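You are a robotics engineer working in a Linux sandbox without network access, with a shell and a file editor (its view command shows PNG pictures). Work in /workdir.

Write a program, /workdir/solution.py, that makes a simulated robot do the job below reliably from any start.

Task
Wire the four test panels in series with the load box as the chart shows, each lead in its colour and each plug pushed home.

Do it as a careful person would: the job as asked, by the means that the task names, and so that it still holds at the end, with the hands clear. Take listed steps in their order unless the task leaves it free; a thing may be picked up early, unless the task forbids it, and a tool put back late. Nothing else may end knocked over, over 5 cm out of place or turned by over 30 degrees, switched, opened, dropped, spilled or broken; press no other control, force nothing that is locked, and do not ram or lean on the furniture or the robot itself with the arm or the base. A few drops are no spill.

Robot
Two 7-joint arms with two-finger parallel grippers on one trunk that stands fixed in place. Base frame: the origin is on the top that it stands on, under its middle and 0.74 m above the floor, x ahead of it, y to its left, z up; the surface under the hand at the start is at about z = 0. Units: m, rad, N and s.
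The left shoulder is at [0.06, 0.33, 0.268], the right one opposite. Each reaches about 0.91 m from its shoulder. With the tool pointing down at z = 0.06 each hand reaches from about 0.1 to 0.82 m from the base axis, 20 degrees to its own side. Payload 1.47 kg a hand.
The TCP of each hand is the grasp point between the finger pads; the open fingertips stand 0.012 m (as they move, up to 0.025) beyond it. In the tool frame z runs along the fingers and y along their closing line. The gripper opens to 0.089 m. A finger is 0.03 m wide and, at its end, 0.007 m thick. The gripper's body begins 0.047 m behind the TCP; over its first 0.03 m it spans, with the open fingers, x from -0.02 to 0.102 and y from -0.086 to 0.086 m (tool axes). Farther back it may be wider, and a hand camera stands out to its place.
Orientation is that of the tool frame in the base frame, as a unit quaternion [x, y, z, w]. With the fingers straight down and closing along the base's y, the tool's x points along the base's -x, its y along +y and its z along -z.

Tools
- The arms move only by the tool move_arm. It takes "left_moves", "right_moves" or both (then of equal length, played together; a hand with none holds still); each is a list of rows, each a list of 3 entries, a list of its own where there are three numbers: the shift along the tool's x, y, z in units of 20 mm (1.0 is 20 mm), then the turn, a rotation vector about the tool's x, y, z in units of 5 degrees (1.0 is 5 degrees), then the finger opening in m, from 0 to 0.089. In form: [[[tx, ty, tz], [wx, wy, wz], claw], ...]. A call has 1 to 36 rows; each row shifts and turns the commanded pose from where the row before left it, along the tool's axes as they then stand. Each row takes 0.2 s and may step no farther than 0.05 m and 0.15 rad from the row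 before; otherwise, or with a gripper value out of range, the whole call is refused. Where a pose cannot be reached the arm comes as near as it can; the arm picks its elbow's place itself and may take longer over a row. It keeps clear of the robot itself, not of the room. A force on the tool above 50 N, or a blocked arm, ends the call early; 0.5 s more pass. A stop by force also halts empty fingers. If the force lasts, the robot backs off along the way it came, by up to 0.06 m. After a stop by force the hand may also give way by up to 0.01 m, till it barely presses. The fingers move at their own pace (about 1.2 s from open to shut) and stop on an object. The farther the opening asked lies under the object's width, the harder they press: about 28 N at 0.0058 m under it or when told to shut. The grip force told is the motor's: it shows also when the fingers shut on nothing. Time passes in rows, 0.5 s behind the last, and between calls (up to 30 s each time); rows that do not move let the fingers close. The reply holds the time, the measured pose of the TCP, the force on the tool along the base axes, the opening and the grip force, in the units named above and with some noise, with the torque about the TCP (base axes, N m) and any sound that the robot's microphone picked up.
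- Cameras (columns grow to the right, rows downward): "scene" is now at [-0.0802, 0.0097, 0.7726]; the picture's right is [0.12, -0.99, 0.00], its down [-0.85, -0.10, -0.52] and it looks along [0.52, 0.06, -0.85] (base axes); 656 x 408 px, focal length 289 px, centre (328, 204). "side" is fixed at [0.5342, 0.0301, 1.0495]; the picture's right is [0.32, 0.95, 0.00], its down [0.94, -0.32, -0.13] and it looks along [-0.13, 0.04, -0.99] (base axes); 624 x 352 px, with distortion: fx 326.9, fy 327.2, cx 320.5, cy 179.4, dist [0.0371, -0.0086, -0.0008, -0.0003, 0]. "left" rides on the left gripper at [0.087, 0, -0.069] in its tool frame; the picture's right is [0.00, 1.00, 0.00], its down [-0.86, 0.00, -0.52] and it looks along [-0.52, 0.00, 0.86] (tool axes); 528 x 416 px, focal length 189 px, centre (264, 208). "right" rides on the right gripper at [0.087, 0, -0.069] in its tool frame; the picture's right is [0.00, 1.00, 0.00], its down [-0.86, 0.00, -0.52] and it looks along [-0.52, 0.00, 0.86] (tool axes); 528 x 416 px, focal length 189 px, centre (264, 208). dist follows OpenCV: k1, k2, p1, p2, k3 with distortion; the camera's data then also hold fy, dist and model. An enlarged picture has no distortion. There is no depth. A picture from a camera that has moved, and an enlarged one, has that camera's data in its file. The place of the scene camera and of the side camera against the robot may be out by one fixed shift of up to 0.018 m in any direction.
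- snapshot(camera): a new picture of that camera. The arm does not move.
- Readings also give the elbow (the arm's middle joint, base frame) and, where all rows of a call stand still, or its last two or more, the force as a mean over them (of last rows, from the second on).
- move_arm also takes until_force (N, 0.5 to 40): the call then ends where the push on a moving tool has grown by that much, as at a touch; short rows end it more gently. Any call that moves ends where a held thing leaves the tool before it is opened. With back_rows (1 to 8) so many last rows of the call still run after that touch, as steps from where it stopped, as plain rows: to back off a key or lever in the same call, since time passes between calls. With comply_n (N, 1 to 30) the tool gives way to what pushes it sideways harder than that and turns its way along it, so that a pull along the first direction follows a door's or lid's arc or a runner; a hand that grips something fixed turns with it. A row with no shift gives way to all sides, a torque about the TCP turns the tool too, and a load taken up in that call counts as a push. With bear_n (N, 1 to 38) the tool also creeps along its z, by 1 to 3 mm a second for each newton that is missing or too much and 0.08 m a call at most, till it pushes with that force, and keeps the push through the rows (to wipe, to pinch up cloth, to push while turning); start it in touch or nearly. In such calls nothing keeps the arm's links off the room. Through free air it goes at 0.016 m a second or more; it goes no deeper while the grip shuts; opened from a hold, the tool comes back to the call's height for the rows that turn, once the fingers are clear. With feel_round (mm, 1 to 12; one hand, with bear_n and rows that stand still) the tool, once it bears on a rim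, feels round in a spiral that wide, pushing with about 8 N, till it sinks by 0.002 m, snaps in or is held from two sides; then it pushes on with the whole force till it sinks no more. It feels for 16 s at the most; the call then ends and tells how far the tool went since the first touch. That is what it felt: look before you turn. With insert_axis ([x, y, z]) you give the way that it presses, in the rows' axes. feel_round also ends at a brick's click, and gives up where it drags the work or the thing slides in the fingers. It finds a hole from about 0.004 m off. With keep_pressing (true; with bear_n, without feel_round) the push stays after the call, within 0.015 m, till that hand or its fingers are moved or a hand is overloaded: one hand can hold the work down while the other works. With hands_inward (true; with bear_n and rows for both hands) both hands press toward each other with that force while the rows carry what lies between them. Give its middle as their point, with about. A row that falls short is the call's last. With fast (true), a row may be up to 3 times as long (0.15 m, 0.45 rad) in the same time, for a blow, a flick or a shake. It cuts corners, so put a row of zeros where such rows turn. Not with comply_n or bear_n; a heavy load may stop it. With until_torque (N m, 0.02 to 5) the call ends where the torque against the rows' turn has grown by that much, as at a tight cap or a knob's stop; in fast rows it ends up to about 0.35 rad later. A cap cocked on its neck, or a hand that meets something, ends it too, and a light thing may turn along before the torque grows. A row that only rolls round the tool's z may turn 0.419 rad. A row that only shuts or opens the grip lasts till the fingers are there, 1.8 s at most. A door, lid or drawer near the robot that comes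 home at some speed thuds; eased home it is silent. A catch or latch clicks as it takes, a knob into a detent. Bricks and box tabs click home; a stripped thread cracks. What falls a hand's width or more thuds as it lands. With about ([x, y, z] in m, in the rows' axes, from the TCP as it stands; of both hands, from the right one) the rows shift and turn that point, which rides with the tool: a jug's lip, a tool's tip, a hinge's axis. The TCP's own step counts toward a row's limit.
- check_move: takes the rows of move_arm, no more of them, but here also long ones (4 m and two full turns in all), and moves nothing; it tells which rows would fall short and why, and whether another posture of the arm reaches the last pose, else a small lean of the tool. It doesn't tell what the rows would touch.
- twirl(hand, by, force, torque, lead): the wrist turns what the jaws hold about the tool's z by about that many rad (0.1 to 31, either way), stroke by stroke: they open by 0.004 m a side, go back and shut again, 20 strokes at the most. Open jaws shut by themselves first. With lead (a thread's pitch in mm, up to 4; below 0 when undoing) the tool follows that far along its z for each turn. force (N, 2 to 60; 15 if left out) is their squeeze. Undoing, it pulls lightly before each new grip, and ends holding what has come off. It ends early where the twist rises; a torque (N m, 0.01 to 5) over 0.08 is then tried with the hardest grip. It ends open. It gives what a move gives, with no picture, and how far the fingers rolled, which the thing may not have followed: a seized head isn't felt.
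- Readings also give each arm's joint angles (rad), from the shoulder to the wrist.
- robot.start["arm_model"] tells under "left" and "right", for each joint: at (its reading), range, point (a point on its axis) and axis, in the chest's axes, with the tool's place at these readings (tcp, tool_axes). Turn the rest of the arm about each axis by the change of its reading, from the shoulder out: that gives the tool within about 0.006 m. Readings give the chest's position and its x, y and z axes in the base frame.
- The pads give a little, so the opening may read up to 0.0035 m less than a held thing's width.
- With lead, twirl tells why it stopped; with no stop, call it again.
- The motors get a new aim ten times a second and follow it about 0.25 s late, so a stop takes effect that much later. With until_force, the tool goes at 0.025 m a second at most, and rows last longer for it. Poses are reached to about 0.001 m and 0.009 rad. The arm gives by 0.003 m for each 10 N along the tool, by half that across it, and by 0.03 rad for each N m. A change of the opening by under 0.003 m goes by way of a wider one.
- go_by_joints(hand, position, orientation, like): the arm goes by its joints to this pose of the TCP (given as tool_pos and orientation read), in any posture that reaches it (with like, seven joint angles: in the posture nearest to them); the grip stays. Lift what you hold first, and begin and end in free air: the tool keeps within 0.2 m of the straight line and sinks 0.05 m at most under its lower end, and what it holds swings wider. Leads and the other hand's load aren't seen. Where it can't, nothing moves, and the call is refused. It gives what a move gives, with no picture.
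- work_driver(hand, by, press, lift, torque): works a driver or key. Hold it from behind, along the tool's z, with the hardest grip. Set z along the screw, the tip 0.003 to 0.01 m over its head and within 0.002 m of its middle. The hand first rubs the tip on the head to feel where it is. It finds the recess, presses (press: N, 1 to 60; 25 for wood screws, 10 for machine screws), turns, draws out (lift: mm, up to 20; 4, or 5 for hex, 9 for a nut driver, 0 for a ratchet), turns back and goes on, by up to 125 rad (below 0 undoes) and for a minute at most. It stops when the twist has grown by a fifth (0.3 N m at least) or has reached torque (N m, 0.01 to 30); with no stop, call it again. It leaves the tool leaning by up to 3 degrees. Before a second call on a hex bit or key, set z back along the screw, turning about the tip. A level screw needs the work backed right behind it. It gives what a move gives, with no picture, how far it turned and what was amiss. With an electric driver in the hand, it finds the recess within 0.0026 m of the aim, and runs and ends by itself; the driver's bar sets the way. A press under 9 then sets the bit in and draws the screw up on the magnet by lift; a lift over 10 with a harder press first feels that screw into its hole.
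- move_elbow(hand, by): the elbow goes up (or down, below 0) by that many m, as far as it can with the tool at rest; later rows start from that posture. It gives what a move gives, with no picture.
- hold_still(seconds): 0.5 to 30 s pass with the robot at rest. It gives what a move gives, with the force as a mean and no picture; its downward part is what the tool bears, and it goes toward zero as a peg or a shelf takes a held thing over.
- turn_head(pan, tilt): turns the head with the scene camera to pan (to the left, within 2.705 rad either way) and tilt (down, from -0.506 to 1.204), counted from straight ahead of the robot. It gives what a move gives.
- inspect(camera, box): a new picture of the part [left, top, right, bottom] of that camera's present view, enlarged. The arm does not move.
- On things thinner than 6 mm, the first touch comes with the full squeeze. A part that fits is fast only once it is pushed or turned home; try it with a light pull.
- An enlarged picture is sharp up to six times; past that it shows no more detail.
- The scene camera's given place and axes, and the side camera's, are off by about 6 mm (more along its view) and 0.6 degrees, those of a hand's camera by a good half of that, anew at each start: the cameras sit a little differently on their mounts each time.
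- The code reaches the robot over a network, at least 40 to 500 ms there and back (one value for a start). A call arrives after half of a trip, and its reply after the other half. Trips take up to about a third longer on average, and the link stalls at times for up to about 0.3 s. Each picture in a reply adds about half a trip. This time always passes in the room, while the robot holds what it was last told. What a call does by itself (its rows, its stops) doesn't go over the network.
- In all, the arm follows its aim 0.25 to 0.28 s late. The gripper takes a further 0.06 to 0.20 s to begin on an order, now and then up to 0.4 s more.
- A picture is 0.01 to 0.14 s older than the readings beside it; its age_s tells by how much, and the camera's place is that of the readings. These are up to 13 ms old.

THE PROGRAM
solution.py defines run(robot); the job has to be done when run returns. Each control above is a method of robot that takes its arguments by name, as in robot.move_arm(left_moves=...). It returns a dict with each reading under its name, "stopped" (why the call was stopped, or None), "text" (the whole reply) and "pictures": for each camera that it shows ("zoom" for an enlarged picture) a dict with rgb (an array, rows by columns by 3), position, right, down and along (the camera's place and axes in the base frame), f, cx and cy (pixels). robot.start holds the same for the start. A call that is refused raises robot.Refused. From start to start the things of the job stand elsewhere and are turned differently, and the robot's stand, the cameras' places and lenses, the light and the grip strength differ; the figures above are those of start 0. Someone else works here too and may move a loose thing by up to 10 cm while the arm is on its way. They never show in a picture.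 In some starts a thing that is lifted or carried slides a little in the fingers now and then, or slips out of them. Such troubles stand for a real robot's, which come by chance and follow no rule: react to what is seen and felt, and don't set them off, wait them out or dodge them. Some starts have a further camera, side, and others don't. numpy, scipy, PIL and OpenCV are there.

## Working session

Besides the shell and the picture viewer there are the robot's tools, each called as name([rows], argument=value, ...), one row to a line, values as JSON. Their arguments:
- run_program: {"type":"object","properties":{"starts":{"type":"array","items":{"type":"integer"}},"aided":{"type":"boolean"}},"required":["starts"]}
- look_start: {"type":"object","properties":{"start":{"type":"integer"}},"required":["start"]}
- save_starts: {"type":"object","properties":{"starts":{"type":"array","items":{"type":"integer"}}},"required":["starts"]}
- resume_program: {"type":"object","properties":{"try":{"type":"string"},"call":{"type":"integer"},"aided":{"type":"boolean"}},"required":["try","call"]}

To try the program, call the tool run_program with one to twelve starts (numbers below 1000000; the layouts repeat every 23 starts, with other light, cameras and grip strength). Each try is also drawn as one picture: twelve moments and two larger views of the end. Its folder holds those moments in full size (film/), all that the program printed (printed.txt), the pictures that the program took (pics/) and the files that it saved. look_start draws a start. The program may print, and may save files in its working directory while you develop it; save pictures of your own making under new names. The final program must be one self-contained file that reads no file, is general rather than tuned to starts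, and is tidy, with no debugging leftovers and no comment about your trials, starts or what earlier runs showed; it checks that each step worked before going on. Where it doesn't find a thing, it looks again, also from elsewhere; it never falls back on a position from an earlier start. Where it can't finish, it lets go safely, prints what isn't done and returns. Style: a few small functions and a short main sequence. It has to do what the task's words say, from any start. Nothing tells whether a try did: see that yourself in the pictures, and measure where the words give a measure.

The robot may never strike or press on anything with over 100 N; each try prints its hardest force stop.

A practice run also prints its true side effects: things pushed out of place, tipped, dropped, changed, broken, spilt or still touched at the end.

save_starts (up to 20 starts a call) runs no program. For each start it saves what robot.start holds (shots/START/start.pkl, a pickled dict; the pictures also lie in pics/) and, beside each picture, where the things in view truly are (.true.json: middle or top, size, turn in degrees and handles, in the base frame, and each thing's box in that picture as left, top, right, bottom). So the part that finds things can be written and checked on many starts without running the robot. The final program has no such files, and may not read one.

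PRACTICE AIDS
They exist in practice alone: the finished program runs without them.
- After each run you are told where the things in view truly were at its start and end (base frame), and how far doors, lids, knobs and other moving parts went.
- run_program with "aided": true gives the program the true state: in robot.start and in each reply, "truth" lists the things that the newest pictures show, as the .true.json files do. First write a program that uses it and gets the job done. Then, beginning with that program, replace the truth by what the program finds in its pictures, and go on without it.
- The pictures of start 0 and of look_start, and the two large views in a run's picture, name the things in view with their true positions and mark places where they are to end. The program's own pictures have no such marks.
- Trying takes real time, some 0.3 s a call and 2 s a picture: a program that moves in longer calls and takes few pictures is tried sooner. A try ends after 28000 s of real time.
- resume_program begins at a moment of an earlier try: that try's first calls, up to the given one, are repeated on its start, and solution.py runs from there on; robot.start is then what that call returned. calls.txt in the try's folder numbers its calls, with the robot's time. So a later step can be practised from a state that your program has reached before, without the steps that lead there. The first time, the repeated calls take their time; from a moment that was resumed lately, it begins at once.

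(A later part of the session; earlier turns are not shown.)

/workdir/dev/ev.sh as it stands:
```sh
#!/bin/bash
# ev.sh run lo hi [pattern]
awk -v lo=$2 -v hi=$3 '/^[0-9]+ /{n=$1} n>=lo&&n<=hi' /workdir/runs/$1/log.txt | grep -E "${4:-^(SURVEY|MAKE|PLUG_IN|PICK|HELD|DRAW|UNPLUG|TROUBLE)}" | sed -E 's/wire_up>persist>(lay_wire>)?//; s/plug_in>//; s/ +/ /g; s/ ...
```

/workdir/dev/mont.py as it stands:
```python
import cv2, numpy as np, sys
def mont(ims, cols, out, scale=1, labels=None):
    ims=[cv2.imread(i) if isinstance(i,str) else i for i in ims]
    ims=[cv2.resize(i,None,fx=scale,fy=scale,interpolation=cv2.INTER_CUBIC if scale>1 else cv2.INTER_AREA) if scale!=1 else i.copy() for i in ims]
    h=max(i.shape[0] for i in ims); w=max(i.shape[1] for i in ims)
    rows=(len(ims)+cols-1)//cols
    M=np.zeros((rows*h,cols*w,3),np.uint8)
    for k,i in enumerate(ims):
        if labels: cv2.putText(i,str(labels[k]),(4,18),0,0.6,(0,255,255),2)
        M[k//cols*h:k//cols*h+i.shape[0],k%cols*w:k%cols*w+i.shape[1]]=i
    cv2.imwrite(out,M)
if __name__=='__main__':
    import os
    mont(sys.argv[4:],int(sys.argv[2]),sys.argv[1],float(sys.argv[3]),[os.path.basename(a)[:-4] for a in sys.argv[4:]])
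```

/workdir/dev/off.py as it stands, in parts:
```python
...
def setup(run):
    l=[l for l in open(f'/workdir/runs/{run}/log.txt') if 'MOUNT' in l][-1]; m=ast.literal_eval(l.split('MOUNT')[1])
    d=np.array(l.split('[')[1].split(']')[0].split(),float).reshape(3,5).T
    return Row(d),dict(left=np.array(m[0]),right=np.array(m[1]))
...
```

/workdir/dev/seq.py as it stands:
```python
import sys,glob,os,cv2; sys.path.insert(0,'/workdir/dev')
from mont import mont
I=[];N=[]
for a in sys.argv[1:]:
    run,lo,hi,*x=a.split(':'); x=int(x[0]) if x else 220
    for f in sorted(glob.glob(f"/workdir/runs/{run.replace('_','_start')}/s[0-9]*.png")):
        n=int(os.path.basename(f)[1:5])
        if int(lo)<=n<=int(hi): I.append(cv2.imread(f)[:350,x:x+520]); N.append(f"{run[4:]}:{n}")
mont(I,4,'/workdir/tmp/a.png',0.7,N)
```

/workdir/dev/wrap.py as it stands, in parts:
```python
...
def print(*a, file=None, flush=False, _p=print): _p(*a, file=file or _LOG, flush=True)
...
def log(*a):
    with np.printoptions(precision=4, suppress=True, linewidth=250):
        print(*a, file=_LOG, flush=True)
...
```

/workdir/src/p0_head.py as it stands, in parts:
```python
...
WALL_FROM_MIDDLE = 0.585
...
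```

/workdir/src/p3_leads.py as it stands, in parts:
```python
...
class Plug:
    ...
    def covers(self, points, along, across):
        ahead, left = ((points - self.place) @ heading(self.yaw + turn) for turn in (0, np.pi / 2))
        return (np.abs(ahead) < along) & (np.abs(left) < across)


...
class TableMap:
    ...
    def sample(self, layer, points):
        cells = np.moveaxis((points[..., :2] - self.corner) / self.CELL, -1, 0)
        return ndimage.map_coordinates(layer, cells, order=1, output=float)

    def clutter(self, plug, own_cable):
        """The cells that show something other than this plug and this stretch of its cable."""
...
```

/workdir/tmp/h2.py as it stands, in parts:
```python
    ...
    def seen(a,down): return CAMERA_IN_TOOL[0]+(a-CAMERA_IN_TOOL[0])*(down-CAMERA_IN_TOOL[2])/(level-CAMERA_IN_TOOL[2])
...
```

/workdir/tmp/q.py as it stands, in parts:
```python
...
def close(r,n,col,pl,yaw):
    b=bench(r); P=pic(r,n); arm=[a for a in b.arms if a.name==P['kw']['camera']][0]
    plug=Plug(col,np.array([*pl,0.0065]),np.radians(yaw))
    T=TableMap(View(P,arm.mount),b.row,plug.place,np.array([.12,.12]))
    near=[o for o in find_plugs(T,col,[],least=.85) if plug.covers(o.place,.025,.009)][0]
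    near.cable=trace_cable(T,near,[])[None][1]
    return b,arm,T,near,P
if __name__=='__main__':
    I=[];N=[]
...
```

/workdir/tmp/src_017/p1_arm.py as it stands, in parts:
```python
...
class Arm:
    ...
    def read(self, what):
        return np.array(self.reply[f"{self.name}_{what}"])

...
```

View /workdir/tmp/a.png

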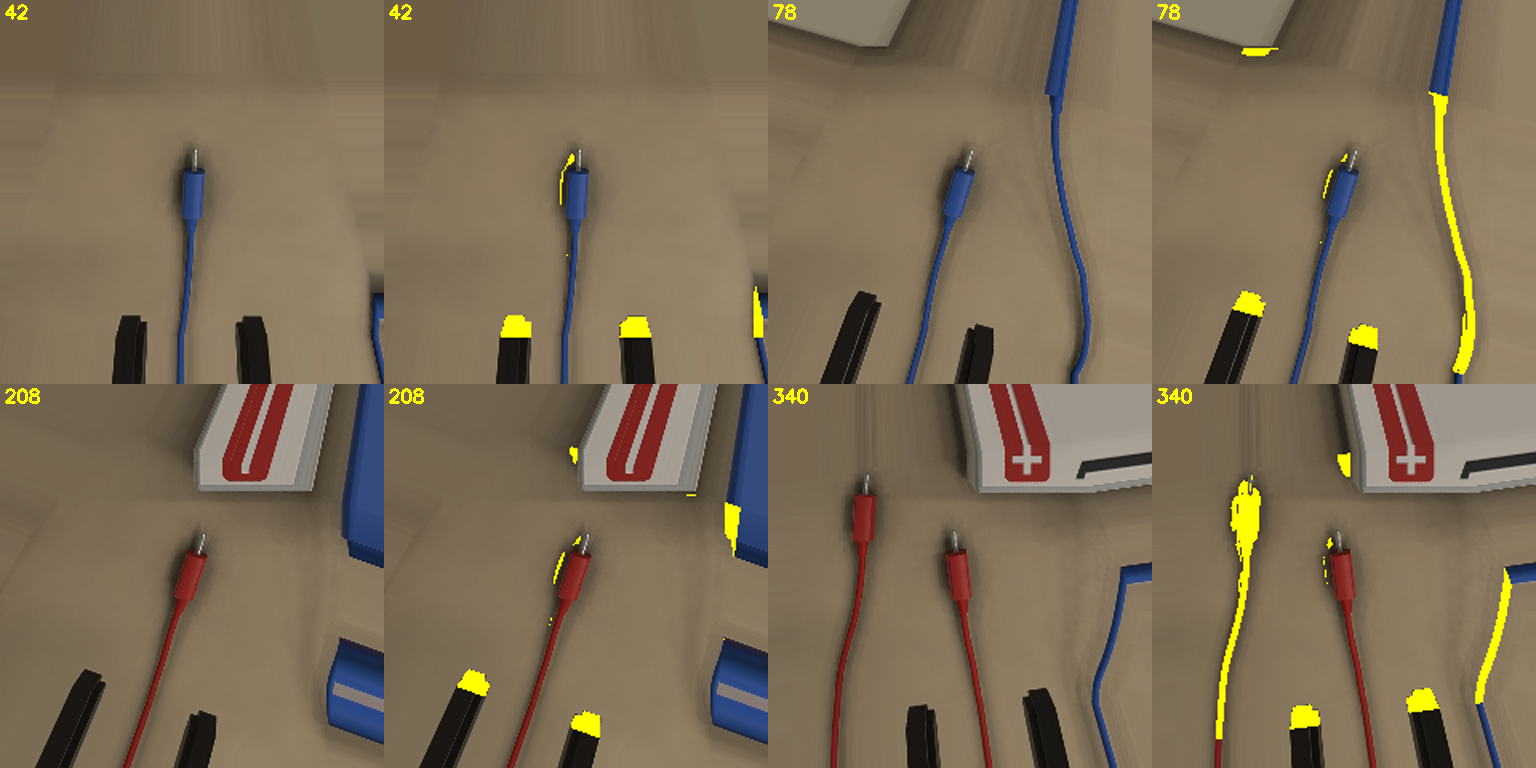

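```bash
cd /workdir && cat > tmp/q2.py <<'E'
__name__='x'; exec(open('/workdir/tmp/q.py').read()); __name__='__main__'
from multiprocessing import Pool
def picks(r):
    out=[];last=None
    for l in open(f'/workdir/runs/{r}/log.txt'):
        m=re.match(r'PLUG_IN (\w+) \[(.*?)\] (\S+)',l)
        if m: last=(m.group(1),[float(x) for x in m.group(2).split()][:2],float(m.group(3)))
        if l.startswith('MAKE'): last=None
        if l.startswith('PICK') and last and 'None None' not in l: out.append((r,int(l.split()[1]),*last))
    return out
def ratio(T):
    usual = np.median(T.rgb[T.seen], axis=0)
    ground = cv2.medianBlur(np.where(T.seen[..., None], T.rgb, usual).astype(np.uint8), 61) + 1.0
    return (cv2.GaussianBlur(T.rgb, (0, 0), 0.6) / ground)[...,0]
def one(a):
    try: b,arm,T,near,P=close(*a)
    except IndexError: return None
    cl=T.clutter(near,near.cable[:25]); R=ratio(T)
    col=ndimage.binary_dilation((T.shows['blue']+T.shows['red']>0.3)&cl,iterations=5)
    z=cl&~col&near.covers(T.grid,0.032,0.016)
    cab=np.percentile(T.sample(ndimage.minimum_filter(R,3),near.cable[2:11]),[50,90]) if a[2]=='black' else None
    return a[0],a[1],a[2],[int((z&(R<t)).sum()) for t in (.6,.54,.5,.46,.42)],cab
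if 1:
    jobs=sum([picks(os.path.basename(d)) for k in ('016','017','021') for d in sorted(glob.glob(f'/workdir/runs/{k}_*'))],[])
    with Pool(os.cpu_count()) as p: res=[x for x in p.map(one,jobs) if x]
    print(len(res))
    for x in res:
        if x[3][0]>3: print(x)
    print(np.array([x[4] for x in res if x[4] is not None]).T.round(2))
E
nproc; time python3 tmp/q2.py
```

```text
2Traceback (most recent call last):
  File "/workdir/tmp/q2.py", line 1, in <module>
    __name__='x'; exec(open('/workdir/tmp/q.py').read()); __name__='__main__'
                  ~~~~^^^^^^^^^^^^^^^^^^^^^^^^^^^^^^^^^^
  File "<string>", line 1, in <module>
  File "<string>", line 3, in <module>
  File "/workdir/src/p3_leads.py", line 3, in <module>
    @dataclass(eq=False)
     ~~~~~~~~~^^^^^^^^^^
    return _process_class(cls, init, repr, eq, order, unsafe_hash,
                          frozen, match_args, kw_only, slots,
                          weakref_slot)
    and _is_type(type, cls, dataclasses, dataclasses.KW_ONLY,
        ~~~~~~~~^^^^^^^^^^^^^^^^^^^^^^^^^^^^^^^^^^^^^^^^^^^^^
                 _is_kw_only))):
                 ^^^^^^^^^^^^
    ns = sys.modules.get(cls.__module__).__dict__
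         ^^^^^^^^^^^^^^^^^^^^^^^^^^^^^^^^^^^^^^^^
AttributeError: 'NoneType' object has no attribute '__dict__'. Did you mean: '__dir__'?

real	0m0.730s
user	0m0.806s
sys	0m0.116s
```

```bash
cd /workdir && dev/ev.sh 021_start145 140 320; python3 dev/seq.py 021_145:140:320
```

```text
SURVEY 149 [1-2 c4 L384 m41] [8-7 c5 L388 m18] [1.39-1.38 c6 L388 m18] 
SURVEY 152 [1-2 c4 L384 m41] [8-7 c5 L388 m18] [1.40-1.39 c6 L388 m18] 
PLUG_IN blue [0.3955 0.0086] 40 -> 3
PICK 154 score 1.38 (0.0, 0.0, 0.025) 
HELD 164 pin [35.6 0. 20.1] pitch -0.9 level 19.9 face 21.6
SURVEY 173 [1-2 c4 L384 m40] [8-7 c7 L392 m20] [3-1.42 c5 L392 m20] 
PLUG_IN blue [ 0.4463 -0.114] 40 -> 6
DRAW OUT 8 [ 0.3989 -0.1506] 0.5647898741809031
SURVEY 185 [1-2 c4 L384 m40] [8-7 c7 L392 m14] [3-x c6 L384 m14] [1.40-x c11 L372 m14] 
SURVEY 188 [1-2 c6 L376 m38] [8-7 c8 L376 m12] [3-x c6 L384 m12] [1.37-x c12 L372 m12] 
SURVEY 192 [1-2 c4 L388 m40] [8-7 c12 L404 m11] [3-x c5 L384 m11] [1.41-x c16 L372 m11] 
PLUG_IN blue [ 0.4138 -0.2297] -44 -> 6
DRAW OUT 4 [ 0.3852 -0.2017] -0.8532273445432738
TROUBLE the fingers did not get hold of one cable
SURVEY 204 [1-2 c4 L384 m40] [8-7 c7 L392 m14] [3-x c6 L384 m14] [1.41-x c12 L372 m14] 
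SURVEY 207 [1-2 c6 L372 m38] [8-7 c8 L376 m12] [3-x c6 L384 m12] [1.38-x c13 L372 m12] 
SURVEY 211 [1-2 c5 L388 m39] [8-7 c11 L400 m11] [3-x c6 L384 m11] [1.41-x c18 L372 m11] 
PLUG_IN blue [ 0.3405 -0.27] -52 -> 6
DRAW OUT 10 [ 0.3039 -0.2178] -1.1899784385315089
TROUBLE a lead got caught or slipped out while it was carried
SURVEY 226 [1-2 c4 L384 m40] [8-7 c8 L392 m13] [3-x c6 L384 m13] [1.41-x c15 L372 m13] 
SURVEY 229 [1-2 c6 L376 m38] [8-7 c8 L376 m12] [3-x c6 L384 m12] [1.40-x c16 L372 m12] 
SURVEY 233 [1-2 c5 L388 m40] [8-7 c13 L404 m10] [3-x c6 L384 m10] [1.41-x c22 L372 m10] 
PLUG_IN blue [ 0.4209 -0.2321] -44 -> 6
DRAW OUT 16 [ 0.3695 -0.1621] -1.0032482112112933
TROUBLE a lead got caught or slipped out while it was carried
SURVEY 250 [1-2 c4 L384 m40] [8-7 c9 L388 m13] [3-x c7 L384 m13] [1.42-x c14 L372 m13] 
SURVEY 253 [1-2 c6 L376 m38] [8-7 c9 L376 m11] [3-x c7 L384 m11] [1.40-x c16 L372 m11] 
SURVEY 257 [1-2 c5 L388 m40] [8-7 c13 L396 m11] [3-x c8 L384 m11] [1.40-x c21 L372 m11] 
PLUG_IN blue [ 0.3537 -0.2674] -52 -> 6
DRAW OUT 22 [ 0.3092 -0.1687] 1.3832582050445517
TROUBLE a lead got caught or slipped out while it was carried
SURVEY 272 [1-2 c4 L384 m40] [8-7 c9 L388 m13] [3-x c8 L384 m13] [1.39-x c17 L372 m13] 
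SURVEY 275 [1-2 c6 L376 m38] [8-7 c9 L376 m12] [3-x c8 L384 m12] [1.41-x c18 L372 m12] 
SURVEY 279 [1-2 c5 L388 m40] [8-7 c13 L396 m11] [3-x c9 L384 m11] [1.37-x c23 L372 m11] 
PLUG_IN blue [ 0.4247 -0.2324] -43 -> 6
DRAW OUT 54 [ 0.3099 -0.0441] 1.3332905824494738
SURVEY 292 [1-2 c4 L384 m40] [8-7 c12 L388 m32] [3-1.40 c10 L384 m19] 
PLUG_IN blue [ 0.4034 -0.0627] 48 -> 6
PICK 295 score 1.38 (0.0, 0.0, 0.0) 
HELD 304 pin [35.7 0. 22.8] pitch -6.9 level 21.1 face 21.8
SURVEY 314 [1-2 c4 L384 m40] [8-7 c12 L388 m32] [3-6 c11 L376 m33] 
SURVEY 318 [1.43-1.42 c5 L384 m24] 
PLUG_IN red [0.3732 0.2578] 3 -> 4
PICK 320 score 1.41 (-0.012, 0.0, 0.037) 
```

View /workdir/tmp/a.png

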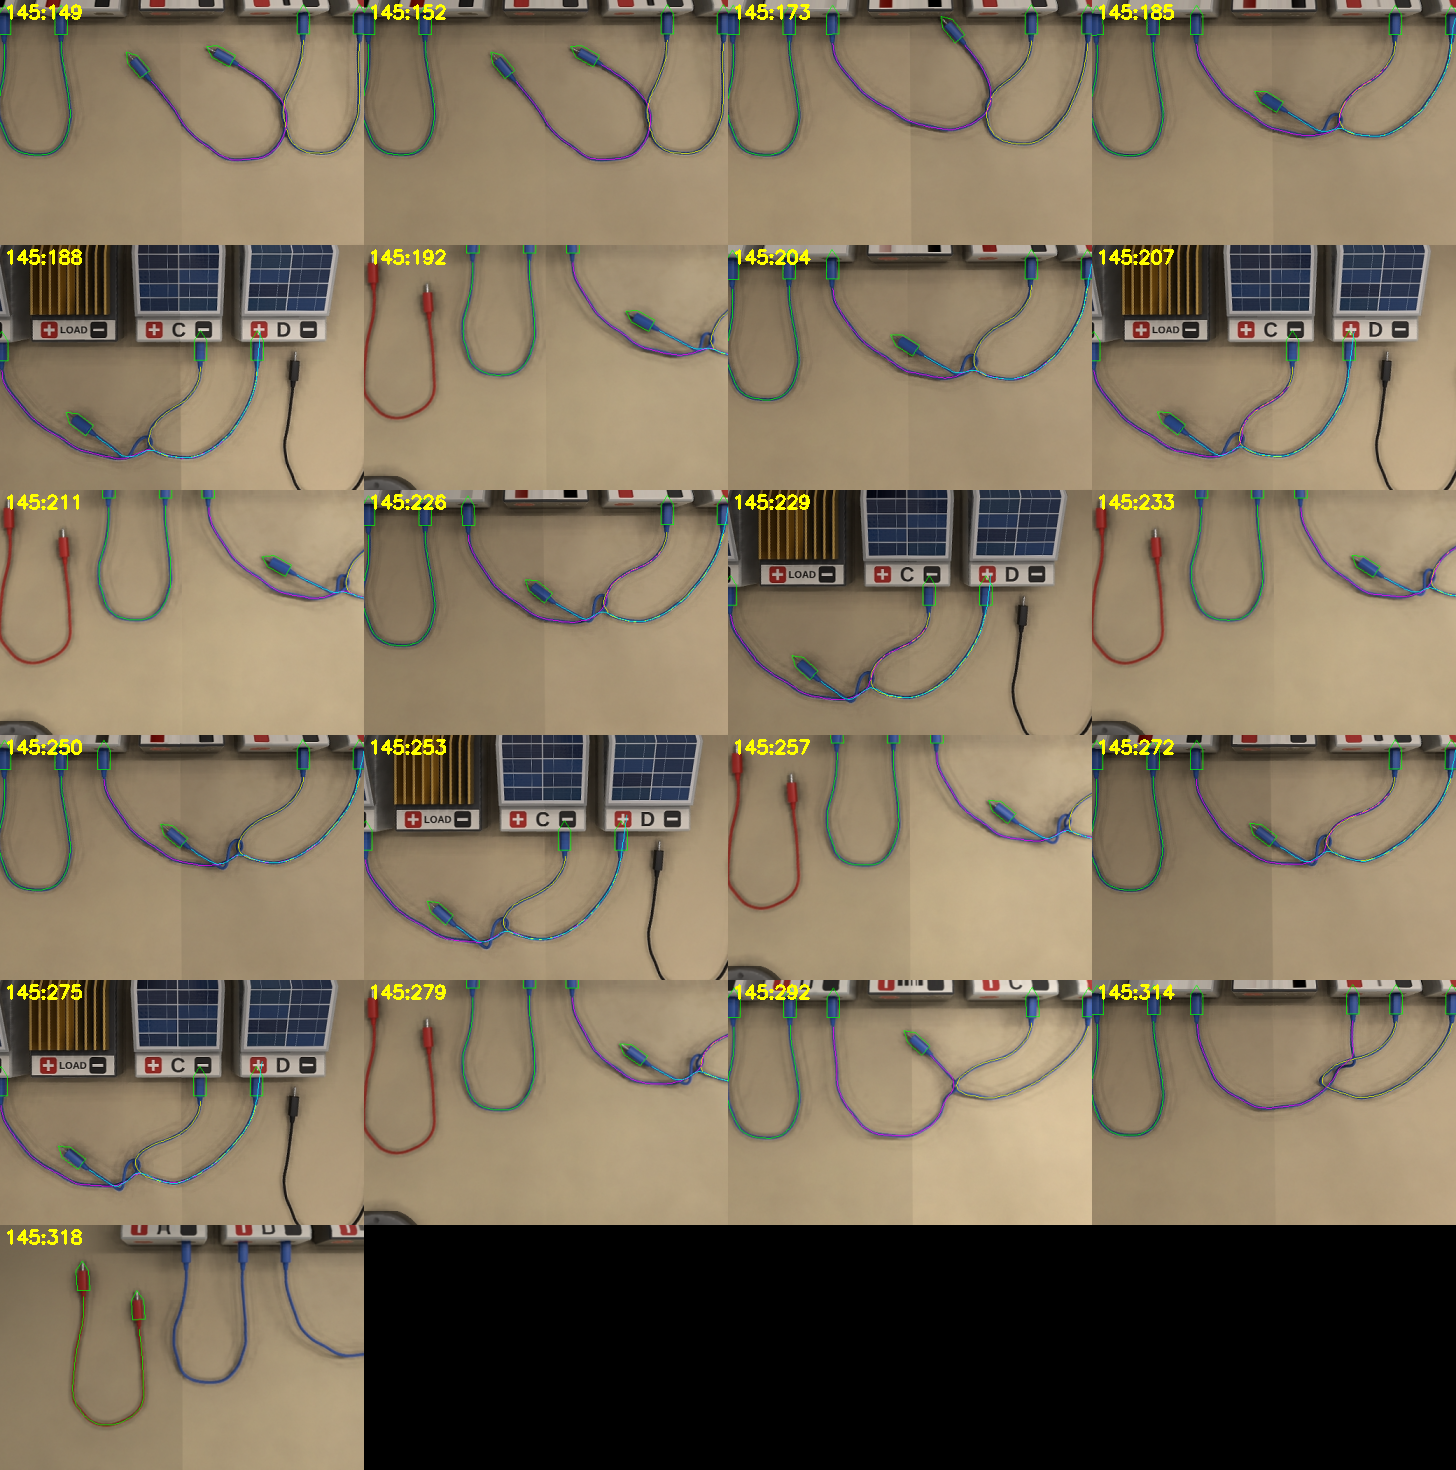

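```bash
cd /workdir && sed -i "s/^if __name__=='__main__':/if sys.argv[0].endswith('q.py'):/" tmp/q.py && sed -i "1s/.*/exec(open('\/workdir\/tmp\/q.py').read())/" tmp/q2.py && time python3 tmp/q2.py
```

```text
375
('016_start115', 72, 'blue', [32, 20, 5, 1, 0], None)
('016_start115', 121, 'blue', [6, 3, 3, 0, 0], None)
('016_start115', 144, 'blue', [10, 4, 2, 0, 0], None)
('016_start115', 222, 'red', [28, 18, 5, 0, 0], None)
('016_start115', 243, 'red', [10, 7, 4, 2, 2], None)
('016_start117', 64, 'blue', [8, 4, 0, 0, 0], None)
('016_start117', 90, 'blue', [7, 6, 1, 0, 0], None)
('016_start117', 184, 'red', [25, 13, 2, 0, 0], None)
('016_start117', 204, 'red', [16, 13, 8, 5, 4], None)
('016_start120', 45, 'blue', [16, 13, 9, 6, 3], None)
('016_start120', 203, 'red', [22, 19, 14, 12, 9], None)
('016_start120', 237, 'red', [5, 4, 3, 0, 0], None)
('016_start122', 59, 'blue', [16, 12, 8, 3, 0], None)
('016_start122', 159, 'blue', [12, 10, 6, 2, 1], None)
('016_start122', 196, 'blue', [5, 2, 0, 0, 0], None)
('016_start122', 223, 'red', [21, 15, 8, 6, 3], None)
('016_start122', 250, 'red', [12, 10, 8, 4, 4], None)
('016_start124', 70, 'blue', [11, 9, 4, 2, 0], None)
('016_start124', 114, 'blue', [10, 8, 4, 0, 0], None)
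('016_start124', 162, 'blue', [6, 6, 4, 0, 0], None)
('016_start124', 238, 'red', [34, 21, 10, 8, 4], None)
('016_start124', 264, 'red', [12, 12, 5, 2, 2], None)
('016_start125', 74, 'blue', [36, 21, 11, 7, 1], None)
('016_start125', 92, 'blue', [27, 14, 10, 6, 2], None)
('016_start125', 97, 'blue', [30, 18, 10, 5, 1], None)
('016_start125', 102, 'blue', [11, 8, 4, 1, 0], None)
('016_start125', 149, 'blue', [11, 8, 6, 3, 0], None)
('016_start125', 172, 'blue', [5, 3, 2, 1, 0], None)
('016_start125', 229, 'blue', [6, 5, 3, 0, 0], None)
('016_start125', 251, 'red', [32, 21, 9, 2, 0], None)
('016_start125', 272, 'red', [10, 6, 6, 2, 2], None)
('016_start126', 130, 'blue', [9, 8, 3, 1, 0], None)
('016_start126', 177, 'blue', [17, 11, 6, 2, 0], None)
('016_start126', 202, 'blue', [4, 2, 0, 0, 0], None)
('016_start126', 229, 'red', [20, 16, 12, 10, 6], None)
('016_start126', 257, 'red', [6, 3, 2, 1, 0], None)
('016_start127', 93, 'blue', [7, 3, 3, 0, 0], None)
('016_start127', 114, 'blue', [8, 4, 2, 0, 0], None)
('016_start127', 163, 'blue', [13, 3, 0, 0, 0], None)
('016_start127', 228, 'red', [15, 7, 4, 2, 1], None)
('016_start128', 87, 'blue', [8, 7, 6, 5, 2], None)
('016_start128', 108, 'blue', [19, 18, 11, 9, 8], None)
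('016_start128', 136, 'blue', [9, 7, 3, 0, 0], None)
('016_start128', 157, 'blue', [6, 6, 3, 1, 0], None)
('016_start128', 216, 'blue', [6, 5, 3, 1, 0], None)
('016_start128', 242, 'red', [35, 24, 11, 8, 6], None)
('016_start128', 264, 'red', [13, 8, 6, 5, 3], None)
('016_start130', 80, 'blue', [19, 7, 2, 1, 0], None)
('016_start130', 100, 'blue', [30, 20, 9, 1, 0], None)
('016_start130', 118, 'blue', [9, 6, 4, 1, 0], None)
('016_start130', 143, 'blue', [9, 7, 3, 1, 0], None)
('016_start130', 248, 'red', [7, 4, 2, 0, 0], None)
('016_start130', 270, 'red', [11, 6, 3, 1, 0], None)
('016_start130', 330, 'black', [24, 18, 13, 7, 4], array([0.2296, 0.2363]))
('016_start130', 342, 'black', [97, 83, 67, 50, 37], array([0.2231, 0.236 ]))
('016_start132', 94, 'blue', [26, 12, 7, 3, 0], None)
('016_start132', 115, 'blue', [22, 13, 7, 1, 0], None)
('016_start132', 160, 'blue', [15, 9, 5, 2, 1], None)
('016_start132', 240, 'red', [14, 12, 10, 8, 5], None)
('016_start132', 268, 'red', [10, 10, 5, 4, 1], None)
('016_start136', 140, 'blue', [5, 4, 0, 0, 0], None)
('016_start136', 189, 'red', [54, 37, 22, 7, 2], None)
('016_start136', 212, 'red', [43, 34, 21, 11, 8], None)
('017_start116', 69, 'blue', [8, 4, 1, 0, 0], None)
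('017_start116', 137, 'blue', [12, 8, 5, 3, 0], None)
('017_start116', 209, 'red', [28, 20, 17, 11, 9], None)
('017_start116', 231, 'red', [15, 10, 7, 5, 3], None)
('017_start118', 42, 'blue', [15, 3, 0, 0, 0], None)
('017_start118', 96, 'blue', [14, 10, 5, 0, 0], None)
('017_start118', 120, 'blue', [43, 37, 17, 10, 2], None)
('017_start118', 171, 'blue', [12, 4, 0, 0, 0], None)
('017_start118', 197, 'red', [31, 18, 3, 0, 0], None)
('017_start118', 221, 'red', [29, 17, 10, 7, 4], None)
('017_start119', 71, 'blue', [21, 7, 1, 0, 0], None)
('017_start119', 209, 'red', [5, 1, 0, 0, 0], None)
('017_start119', 233, 'red', [39, 24, 10, 6, 3], None)
('017_start121', 42, 'blue', [24, 15, 11, 8, 2], None)
('017_start121', 65, 'blue', [10, 6, 3, 0, 0], None)
('017_start121', 114, 'blue', [7, 5, 2, 0, 0], None)
('017_start121', 138, 'blue', [18, 7, 7, 2, 0], None)
('017_start121', 185, 'red', [13, 11, 8, 6, 4], None)
('017_start121', 209, 'red', [12, 10, 4, 2, 0], None)
('017_start123', 58, 'blue', [47, 33, 15, 8, 5], None)
('017_start123', 81, 'blue', [25, 15, 7, 2, 0], None)
('017_start123', 211, 'red', [19, 11, 0, 0, 0], None)
('017_start123', 234, 'red', [13, 8, 5, 3, 1], None)
('017_start129', 73, 'blue', [14, 10, 10, 7, 3], None)
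('017_start129', 97, 'blue', [17, 16, 9, 8, 2], None)
('017_start129', 203, 'blue', [11, 10, 6, 2, 0], None)
('017_start129', 229, 'red', [42, 33, 18, 10, 6], None)
('017_start129', 255, 'red', [18, 17, 14, 10, 10], None)
('017_start133', 42, 'blue', [45, 36, 19, 12, 7], None)
('017_start133', 68, 'blue', [5, 3, 1, 0, 0], None)
('017_start133', 116, 'blue', [7, 5, 1, 1, 0], None)
('017_start133', 143, 'blue', [8, 5, 3, 0, 0], None)
('017_start133', 167, 'blue', [4, 2, 0, 0, 0], None)
('017_start133', 193, 'red', [15, 3, 1, 0, 0], None)
('017_start133', 219, 'red', [11, 9, 6, 5, 3], None)
('017_start134', 71, 'blue', [25, 16, 10, 6, 2], None)
('017_start134', 76, 'blue', [19, 11, 9, 5, 2], None)
('017_start134', 81, 'blue', [7, 7, 4, 1, 0], None)
('017_start134', 103, 'blue', [7, 6, 5, 2, 0], None)
('017_start134', 198, 'blue', [15, 9, 5, 2, 0], None)
('017_start134', 224, 'red', [25, 12, 4, 1, 0], None)
('017_start134', 251, 'red', [11, 10, 6, 4, 2], None)
('017_start135', 56, 'blue', [21, 8, 6, 3, 0], None)
('017_start135', 78, 'blue', [11, 6, 2, 1, 0], None)
('017_start135', 128, 'blue', [6, 3, 1, 0, 0], None)
('017_start135', 155, 'blue', [4, 3, 2, 0, 0], None)
('017_start135', 177, 'blue', [7, 6, 4, 2, 0], None)
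('017_start135', 203, 'red', [31, 21, 5, 2, 0], None)
('017_start135', 228, 'red', [14, 13, 11, 7, 6], None)
('017_start137', 42, 'blue', [5, 4, 3, 0, 0], None)
('017_start137', 208, 'red', [14, 12, 9, 6, 3], None)
('017_start137', 231, 'red', [9, 8, 3, 3, 1], None)
('017_start153', 75, 'blue', [10, 3, 0, 0, 0], None)
('017_start153', 98, 'blue', [11, 6, 2, 0, 0], None)
('017_start153', 123, 'blue', [7, 3, 3, 0, 0], None)
('017_start153', 227, 'red', [14, 9, 7, 6, 3], None)
('017_start153', 248, 'red', [13, 8, 6, 1, 1], None)
('021_start138', 150, 'blue', [5, 4, 0, 0, 0], None)
('021_start138', 225, 'red', [34, 24, 8, 3, 0], None)
('021_start138', 247, 'red', [9, 8, 5, 4, 3], None)
('021_start140', 42, 'blue', [48, 40, 21, 13, 5], None)
('021_start140', 47, 'blue', [47, 39, 18, 12, 4], None)
('021_start140', 52, 'blue', [14, 11, 8, 3, 0], None)
('021_start140', 78, 'blue', [35, 29, 12, 1, 0], None)
('021_start140', 83, 'blue', [31, 19, 8, 1, 0], None)
('021_start140', 110, 'blue', [5, 5, 1, 0, 0], None)
('021_start140', 134, 'blue', [6, 3, 2, 1, 0], None)
('021_start140', 183, 'blue', [8, 5, 1, 0, 0], None)
('021_start140', 208, 'red', [51, 36, 21, 6, 0], None)
('021_start140', 340, 'red', [25, 14, 12, 8, 6], None)
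('021_start140', 345, 'red', [18, 12, 7, 7, 6], None)
('021_start140', 350, 'red', [32, 25, 5, 3, 2], None)
('021_start140', 430, 'red', [22, 11, 2, 0, 0], None)
('021_start145', 154, 'blue', [26, 14, 8, 2, 1], None)
('021_start145', 295, 'blue', [10, 4, 3, 0, 0], None)
('021_start145', 320, 'red', [17, 10, 4, 0, 0], None)
('021_start145', 343, 'red', [18, 10, 5, 3, 1], None)
('021_start147', 72, 'blue', [9, 8, 7, 5, 2], None)
('021_start147', 93, 'blue', [16, 12, 8, 5, 3], None)
('021_start147', 118, 'blue', [17, 12, 9, 5, 1], None)
('021_start147', 141, 'blue', [4, 0, 0, 0, 0], None)
('021_start147', 164, 'blue', [7, 4, 2, 0, 0], None)
('021_start147', 186, 'blue', [37, 32, 23, 13, 4], None)
('021_start147', 211, 'red', [20, 15, 7, 6, 3], None)
('021_start147', 235, 'red', [11, 10, 6, 2, 0], None)
('021_start148', 73, 'blue', [34, 22, 12, 6, 2], None)
('021_start148', 92, 'blue', [34, 22, 11, 7, 3], None)
('021_start148', 97, 'blue', [14, 11, 7, 5, 1], None)
('021_start148', 102, 'blue', [19, 14, 7, 3, 0], None)
('021_start148', 126, 'blue', [4, 0, 0, 0, 0], None)
('021_start148', 153, 'blue', [10, 8, 5, 3, 0], None)
('021_start148', 179, 'blue', [4, 2, 1, 1, 0], None)
('021_start148', 252, 'red', [29, 23, 8, 3, 0], None)
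('021_start148', 274, 'red', [16, 12, 6, 5, 2], None)
('021_start149', 181, 'blue', [4, 2, 0, 0, 0], None)
('021_start149', 231, 'red', [54, 40, 16, 5, 3], None)
('021_start149', 258, 'red', [19, 15, 11, 7, 5], None)
('021_start151', 85, 'blue', [11, 6, 5, 2, 1], None)
('021_start151', 104, 'blue', [5, 5, 3, 0, 0], None)
('021_start151', 128, 'blue', [6, 4, 0, 0, 0], None)
('021_start151', 148, 'blue', [8, 3, 2, 0, 0], None)
('021_start151', 235, 'blue', [6, 6, 4, 1, 0], None)
('021_start151', 258, 'red', [33, 24, 12, 7, 3], None)
('021_start151', 281, 'red', [12, 8, 7, 3, 3], None)
('021_start152', 74, 'blue', [38, 29, 19, 13, 11], None)
('021_start152', 96, 'blue', [12, 10, 5, 3, 0], None)
('021_start152', 169, 'blue', [13, 10, 9, 3, 0], None)
('021_start152', 194, 'blue', [4, 2, 0, 0, 0], None)
('021_start152', 225, 'red', [39, 27, 16, 10, 6], None)
('021_start152', 250, 'red', [13, 11, 8, 6, 4], None)
('021_start154', 42, 'blue', [4, 3, 0, 0, 0], None)
('021_start154', 88, 'blue', [11, 6, 1, 0, 0], None)
('021_start154', 108, 'blue', [5, 4, 1, 0, 0], None)
('021_start154', 137, 'blue', [31, 21, 11, 7, 3], None)
('021_start154', 184, 'red', [34, 24, 8, 1, 0], None)
('021_start154', 207, 'red', [8, 7, 5, 3, 2], None)
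('021_start155', 94, 'blue', [7, 5, 2, 0, 0], None)
('021_start155', 117, 'blue', [9, 5, 2, 0, 0], None)
('021_start155', 165, 'blue', [8, 5, 2, 1, 0], None)
('021_start155', 240, 'red', [6, 6, 4, 2, 0], None)
('021_start155', 267, 'red', [9, 7, 4, 2, 1], None)
('021_start157', 72, 'blue', [14, 11, 8, 6, 3], None)
('021_start157', 77, 'blue', [11, 7, 6, 3, 2], None)
('021_start157', 169, 'blue', [4, 2, 1, 0, 0], None)
('021_start157', 190, 'blue', [9, 7, 3, 0, 0], None)
('021_start157', 212, 'red', [46, 34, 23, 12, 3], None)
('021_start157', 234, 'red', [15, 10, 9, 6, 5], None)
('021_start160', 42, 'blue', [5, 4, 1, 0, 0], None)
('021_start160', 180, 'blue', [6, 4, 2, 1, 0], None)
('021_start160', 203, 'red', [15, 12, 11, 8, 5], None)
('021_start160', 224, 'red', [6, 2, 1, 0, 0], None)
[[0.18 0.18 0.21 0.2  0.22 0.2  0.2  0.19 0.21 0.19 0.18 0.17 0.22 0.21 0.18 0.19 0.18 0.17 0.21 0.25 0.23 0.22 0.23 0.2  0.19 0.18 0.18 0.19 0.18 0.19 0.19 0.19 0.17 0.25 0.22 0.22 0.2  0.2  0.17
  0.21 0.2  0.19 0.18 0.21 0.2  0.21 0.2  0.2  0.23 0.2  0.19 0.19 0.21 0.2  0.18 0.17 0.2  0.19 0.2  0.2  0.2  0.21 0.2  0.18 0.21 0.19 0.19 0.19 0.22 0.21 0.21 0.19 0.19 0.16]
 [0.19 0.19 0.22 0.2  0.22 0.2  0.2  0.19 0.22 0.19 0.19 0.17 0.23 0.21 0.19 0.19 0.2  0.17 0.21 0.26 0.24 0.24 0.25 0.21 0.19 0.18 0.19 0.2  0.18 0.19 0.2  0.19 0.18 0.25 0.22 0.22 0.21 0.2  0.17
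  0.21 0.2  0.2  0.18 0.22 0.21 0.22 0.2  0.21 0.24 0.21 0.19 0.19 0.21 0.21 0.19 0.18 0.21 0.19 0.21 0.2  0.2  0.21 0.21 0.19 0.21 0.19 0.21 0.19 0.22 0.21 0.22 0.19 0.19 0.17]]
real	3m23.901s
user	6m23.225s
sys	0m7.117s
```

```bash
cd /workdir && cat > dev/elb.py <<'E'
exec(open('/workdir/dev/off.py').read())
import re
for d in sorted(sum([glob.glob(f'/workdir/runs/{k}_*') for k in sys.argv[1:]],[])):
    r=os.path.basename(d)
    try: row,M=setup(r)
    except Exception: continue
    wall=row.middle[1]+WALL_FROM_MIDDLE; R=[]
    for l in open(d+'/log.txt'):
        m=re.match(r'(\d+) (\S+) L t=\S+ \[(.*?)\] yaw (\S+).* ey (\S+)',l)
        if m:
            p=np.array(eval(m.group(3))); R.append((round(wall-float(m.group(5)),3),int(m.group(1)),m.group(2)[-32:],p.round(3).tolist(),m.group(4),'own %.3f'%np.hypot(p[0]-.06,p[1]-.33)))
    R.sort(); print(r,'lay',int(r.split('start')[1])%23,'x %.3f wall %.3f'%(row.middle[0],wall),*R[0])
E
python3 dev/elb.py 016 017 020 021; grep -ho 'extra \[[0-9].*' runs/01[4-9]*/log.txt runs/02*/log.txt | sort | uniq -c; grep -h '^SURVEY' runs/01[6-9]*/log.txt runs/02*/log.txt | grep -oE '1\.[0-2][0-9]' | sort | uniq -c | tr '\n' ' '; grep  '^SURVEY.*-x' runs/01[6-9]*/log.txt runs/02*/log.txt | grep -v start145
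```

```text
016_start115 lay 0 x 0.468 wall 0.633 0.134 1 __init__>set_claw>rest [0.379, 0.266, 0.317] 180.0 own 0.326
016_start117 lay 2 x 0.368 wall 0.583 0.117 14 p>measure_row>swing_camera>swing [0.258, 0.082, 0.147] -90.1 own 0.317
016_start120 lay 5 x 0.419 wall 0.583 0.143 14 p>measure_row>swing_camera>swing [0.3, 0.108, 0.146] -91.0 own 0.326
016_start122 lay 7 x 0.468 wall 0.533 0.133 1 __init__>set_claw>rest [0.438, 0.149, 0.288] 180.0 own 0.419
016_start124 lay 9 x 0.468 wall 0.583 0.169 1 __init__>set_claw>rest [0.364, 0.145, 0.374] 180.0 own 0.356
016_start125 lay 10 x 0.419 wall 0.682 0.25 16 p>measure_row>swing_camera>swing [0.262, 0.172, 0.211] -89.1 own 0.257
016_start126 lay 11 x 0.468 wall 0.482 0.146 68 vey>map_table>swing_camera>swing [0.36, 0.104, 0.481] 0.0 own 0.375
016_start127 lay 12 x 0.468 wall 0.583 0.158 1 __init__>set_claw>rest [0.358, 0.159, 0.368] 180.0 own 0.344
016_start128 lay 13 x 0.468 wall 0.582 0.174 1 __init__>set_claw>rest [0.37, 0.127, 0.3] 180.0 own 0.371
016_start130 lay 15 x 0.468 wall 0.583 0.164 1 __init__>set_claw>rest [0.353, 0.168, 0.354] 180.0 own 0.335
016_start132 lay 17 x 0.418 wall 0.483 0.137 51 vey>map_table>swing_camera>swing [0.351, 0.106, 0.481] 0.0 own 0.368
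016_start136 lay 21 x 0.468 wall 0.533 0.132 1 __init__>set_claw>rest [0.372, 0.123, 0.328] -179.9 own 0.374
017_start116 lay 1 x 0.468 wall 0.633 0.164 1 __init__>set_claw>rest [0.336, 0.201, 0.359] 180.0 own 0.304
017_start118 lay 3 x 0.468 wall 0.583 0.183 14 p>measure_row>swing_camera>swing [0.346, 0.102, 0.147] -90.1 own 0.365
017_start119 lay 4 x 0.467 wall 0.633 0.16 1 __init__>set_claw>rest [0.32, 0.226, 0.383] 180.0 own 0.280
017_start121 lay 6 x 0.468 wall 0.583 0.185 8 p>measure_row>swing_camera>swing [0.308, 0.205, 0.211] 89.8 own 0.278
017_start123 lay 8 x 0.468 wall 0.583 0.152 1 __init__>set_claw>rest [0.357, 0.161, 0.326] 180.0 own 0.341
017_start129 lay 14 x 0.468 wall 0.583 0.194 48 e_up>persist>make_way>pick>swing [0.3, 0.203, 0.15] -37.7 own 0.272
017_start133 lay 18 x 0.468 wall 0.582 0.167 1 __init__>set_claw>rest [0.361, 0.151, 0.382] 180.0 own 0.351
017_start134 lay 19 x 0.468 wall 0.683 0.281 70 sist>lay_wire>plug_in>pick>swing [0.276, 0.236, 0.15] 23.7 own 0.235
017_start135 lay 20 x 0.468 wall 0.583 0.197 8 p>measure_row>swing_camera>swing [0.312, 0.225, 0.211] 90.1 own 0.273
017_start137 lay 22 x 0.468 wall 0.583 0.183 1 __init__>set_claw>rest [0.371, 0.127, 0.336] 180.0 own 0.371
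017_start153 lay 15 x 0.468 wall 0.582 0.2 8 p>measure_row>swing_camera>swing [0.324, 0.217, 0.211] 90.1 own 0.287
020_start125 lay 10 x 0.419 wall 0.683 0.252 16 w>picture_row>swing_camera>swing [0.263, 0.172, 0.211] -89.0 own 0.257
020_start129 lay 14 x 0.468 wall 0.583 0.194 48 e_up>persist>make_way>pick>swing [0.301, 0.202, 0.15] -37.6 own 0.273
020_start131 lay 16 x 0.468 wall 0.633 0.103 1 __init__>set_claw>rest [0.385, 0.257, 0.307] -179.9 own 0.333
020_start132 lay 17 x 0.418 wall 0.483 0.14 587 vey>map_table>swing_camera>swing [0.35, 0.105, 0.481] 0.2 own 0.368
021_start138 lay 0 x 0.468 wall 0.632 0.241 14 w>picture_row>swing_camera>swing [0.358, 0.143, 0.146] -90.1 own 0.352
021_start140 lay 2 x 0.368 wall 0.583 0.084 219 in>draw_out>put_aside>carry>move [0.221, 0.369, 0.079] -5.6 own 0.166
021_start145 lay 7 x 0.467 wall 0.533 0.147 8 w>picture_row>swing_camera>swing [0.32, 0.169, 0.211] 89.8 own 0.306
021_start147 lay 9 x 0.468 wall 0.583 0.14 1 __init__>set_claw>rest [0.351, 0.173, 0.352] 180.0 own 0.331
021_start148 lay 10 x 0.417 wall 0.682 0.178 1 __init__>set_claw>rest [0.334, 0.32, 0.354] 180.0 own 0.275
021_start149 lay 11 x 0.469 wall 0.483 0.139 8 w>picture_row>swing_camera>swing [0.368, 0.104, 0.211] 90.0 own 0.382
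021_start151 lay 13 x 0.467 wall 0.582 0.18 8 w>picture_row>swing_camera>swing [0.292, 0.213, 0.211] 89.8 own 0.260
021_start152 lay 14 x 0.468 wall 0.583 0.17 1 __init__>set_claw>rest [0.362, 0.149, 0.378] 180.0 own 0.352
021_start154 lay 16 x 0.468 wall 0.632 0.223 1 __init__>set_claw>rest [0.371, 0.277, 0.325] 180.0 own 0.315
021_start155 lay 17 x 0.418 wall 0.483 0.139 234 vey>map_table>swing_camera>swing [0.351, 0.105, 0.481] 0.0 own 0.368
021_start157 lay 19 x 0.468 wall 0.683 0.242 1 __init__>set_claw>rest [0.382, 0.261, 0.34] 180.0 own 0.329
021_start160 lay 22 x 0.468 wall 0.583 0.166 1 __init__>set_claw>rest [0.363, 0.146, 0.342] 180.0 own 0.355
      8 extra [1.01]
     14 extra [1.02]
     12 extra [1.03]
      1 extra [1.04, 1.01]
      1 extra [1.04, 1.03]
     15 extra [1.04]
     17 extra [1.05]
     10 extra [1.06]
      1 extra [1.07, 1.01]
      1 extra [1.07, 1.0]
      8 extra [1.07]
      1 extra [1.08, 1.05]
      9 extra [1.08]
      1 extra [1.09, 1.03]
      1 extra [1.09, 1.0]
      7 extra [1.09]
     12 extra [1.0]
      1 extra [1.1, 1.03]
      1 extra [1.1, 1.04]
      1 extra [1.11, 1.01]
      1 extra [1.11, 1.09, 1.02]
      1 extra [1.11, 1.09]
      1 extra [1.11]
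      2 extra [1.12]
      1 extra [1.15, 1.06]
      1 extra [1.15, 1.08]
      1 extra [1.15]
      1 extra [1.16, 1.12, 1.05]
      1 extra [1.17, 1.03]
      1 extra [1.17, 1.04]
      1 extra [1.17, 1.05]
      1 extra [1.17, 1.14, 1.04]
      1 extra [1.17, 1.16, 1.09]
      1 extra [1.19, 1.01]
      1 extra [1.19, 1.02]
      1 extra [1.19, 1.06]
      1 extra [1.19, 1.17, 1.07]
      4 extra [1.1]
      1 extra [1.2, 1.05, 1.01]
      1 extra [1.2, 1.15, 1.09]
      1 extra [1.2, 1.18, 1.03]
      1 extra [1.21, 1.04]
      1 extra [1.21, 1.14, 1.05, 1.03]
      1 extra [1.21, 1.15, 1.01, 1.0]
      1 extra [1.22, 1.11, 1.06]
      1 extra [1.22, 1.21, 1.2, 1.07, 1.06]
      1 extra [1.23, 1.03]
      1 extra [1.23, 1.13, 1.04, 1.0]
      1 extra [1.23, 1.21, 1.13, 1.07, 1.0]
      1 extra [1.24, 1.08, 1.07]
      1 extra [1.24, 1.12, 1.09]
      1 extra [1.24, 1.12, 1.11]
      1 extra [1.24, 1.14, 1.03, 1.01]
      1 extra [1.24, 1.14]
      1 extra [1.24, 1.15, 1.11]
      1 extra [1.24, 1.19, 1.17, 1.08, 1.02]
      1 extra [1.24, 1.21, 1.18, 1.07]
      1 extra [1.25, 1.12, 1.01, 1.01]
      1 extra [1.25, 1.13, 1.13]
      1 extra [1.25, 1.16, 1.08, 1.01]
      1 extra [1.25, 1.19, 1.17, 1.1, 1.06]
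      1 extra [1.25, 1.25, 1.19, 1.09]
      1 extra [1.26, 1.17, 1.15, 1.04]
      1 extra [1.26, 1.19, 1.11, 1.06, 1.05]
      1 extra [1.26, 1.2, 1.17, 1.09, 1.02]
      1 extra [1.26, 1.21, 1.13, 1.07, 1.03]
      1 extra [1.26, 1.22, 1.14, 1.08]
      1 extra [1.26, 1.24, 1.21, 1.05, 1.03]
      1 extra [1.27, 1.1, 1.07]
      1 extra [1.27, 1.2, 1.09, 1.09, 1.08]
      1 extra [1.27, 1.23, 1.16, 1.06, 1.05]
      1 extra [1.27, 1.25, 1.16, 1.07, 1.05]
      1 extra [1.28, 1.22, 1.18, 1.05, 1.03]
      1 extra [1.28, 1.24, 1.11, 1.06, 1.05]
      1 extra [1.28, 1.26, 1.13, 1.1, 1.1]
      1 extra [1.29, 1.21, 1.18, 1.12, 1.11]
      1 extra [1.29, 1.23, 1.18, 1.12, 1.12]
      1 extra [1.29, 1.23, 1.19, 1.06, 1.04]
      1 extra [1.29, 1.24, 1.13, 1.07, 1.07]
      1 extra [1.29, 1.24, 1.23, 1.12, 1.11]
      1 extra [1.29, 1.25, 1.15, 1.07, 1.06]
      1 extra [1.29, 1.25, 1.19, 1.07, 1.02]
      1 extra [1.29, 1.25, 1.19, 1.09, 1.05]
      1 extra [1.3, 1.22, 1.12, 1.1, 1.07]
      1 extra [1.3, 1.23, 1.19, 1.1, 1.05]
      1 extra [1.3, 1.24, 1.18, 1.07, 1.03]
      1 extra [1.34, 1.01]
      1 extra [1.39, 1.01]
     18 1.01      11 1.02      19 1.03      20 1.04      25 1.05      15 1.06      21 1.07      14 1.08      17 1.09       8 1.11      12 1.12       6 1.13       3 1.14       7 1.15       6 1.16       9 1.17       9 1.18      15 1.19       1 1.20      15 1.21       7 1.22      14 1.23      17 1.24      25 1.25      18 1.26      26 1.27      18 1.28      27 1.29 runs/016_start117/log.txt:SURVEY 229 [1.29-x c4 L384 m34] [1.23-x c42 L372 m34] extra [1.21, 1.04]
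runs/016_start120/log.txt:SURVEY 32 [1.23-x c20 L372 m86] extra []
runs/016_start120/log.txt:SURVEY 185 [1.25-x c20 L372 m86] extra []
runs/016_start127/log.txt:SURVEY 32 [1.44-x c4 L384 m86] extra []
runs/016_start127/log.txt:SURVEY 188 [1.44-x c4 L384 m86] extra []
runs/016_start127/log.txt:SURVEY 251 [1.32-x c37 L368 m35] [1.30-x c4 L384 m35] extra [1.22, 1.21, 1.2, 1.07, 1.06]
runs/016_start128/log.txt:SURVEY 176 [1-2 c4 L384 m40] [8-7 c5 L388 m39] [1.38-x c3 L384 m22] [1.03-x c28 L384 m22] extra []
runs/016_start128/log.txt:SURVEY 179 [1-2 c6 L372 m37] [8-7 c6 L372 m35] [1.37-x c3 L384 m26] [1.12-x c71 L384 m26] extra []
runs/016_start128/log.txt:SURVEY 186 [1-2 c4 L384 m41] [8-7 c5 L384 m39] [1.37-x c3 L384 m19] [1.04-x c83 L372 m19] extra []
runs/020_start125/log.txt:SURVEY 249 [2-1 c6 L392 m15] [8-7 c8 L384 m35] [6-x c60 L384 m20] [1.40-x c4 L384 m15] extra [1.39, 1.01]
runs/020_start125/log.txt:SURVEY 252 [2-1 c8 L376 m16] [8-7 c17 L372 m30] [6-x c68 L384 m24] [1.36-x c7 L384 m16] extra [1.34, 1.01]
runs/020_start125/log.txt:SURVEY 255 [2-1 c9 L400 m12] [8-7 c6 L388 m38] [6-x c34 L384 m20] [1.30-x c3 L384 m12] extra [1.2, 1.05, 1.01]
runs/021_start149/log.txt:SURVEY 287 [1.38-x c4 L384 m33] [1.30-x c39 L368 m33] extra [1.29, 1.23, 1.19, 1.06, 1.04]
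runs/021_start151/log.txt:SURVEY 166 [1-2 c4 L384 m40] [8-7 c5 L384 m38] [1.33-x c4 L384 m40] extra []
runs/021_start151/log.txt:SURVEY 169 [1-2 c6 L372 m37] [8-7 c8 L372 m33] [1.35-x c5 L384 m32] [1.13-x c36 L384 m32] extra [1.07]
runs/021_start151/log.txt:SURVEY 176 [1-2 c5 L384 m40] [8-7 c5 L388 m38] [1.35-x c4 L384 m41] extra []
runs/021_start151/log.txt:SURVEY 180 [1-2 c6 L372 m38] [8-7 c8 L372 m34] [1.35-x c4 L384 m32] [1.21-x c36 L384 m32] extra [1.09]
runs/021_start151/log.txt:SURVEY 190 [1-2 c5 L384 m40] [8-7 c5 L388 m38] [1.34-x c4 L384 m40] extra []
runs/021_start151/log.txt:SURVEY 193 [1-2 c6 L372 m38] [8-7 c8 L372 m34] [1.36-x c5 L384 m31] [1.09-x c37 L384 m31] extra [1.08]
runs/021_start160/log.txt:SURVEY 140 [1-2 c6 L392 m27] [8-7 c7 L388 m25] [1.29-x c3 L384 m25] extra []
```

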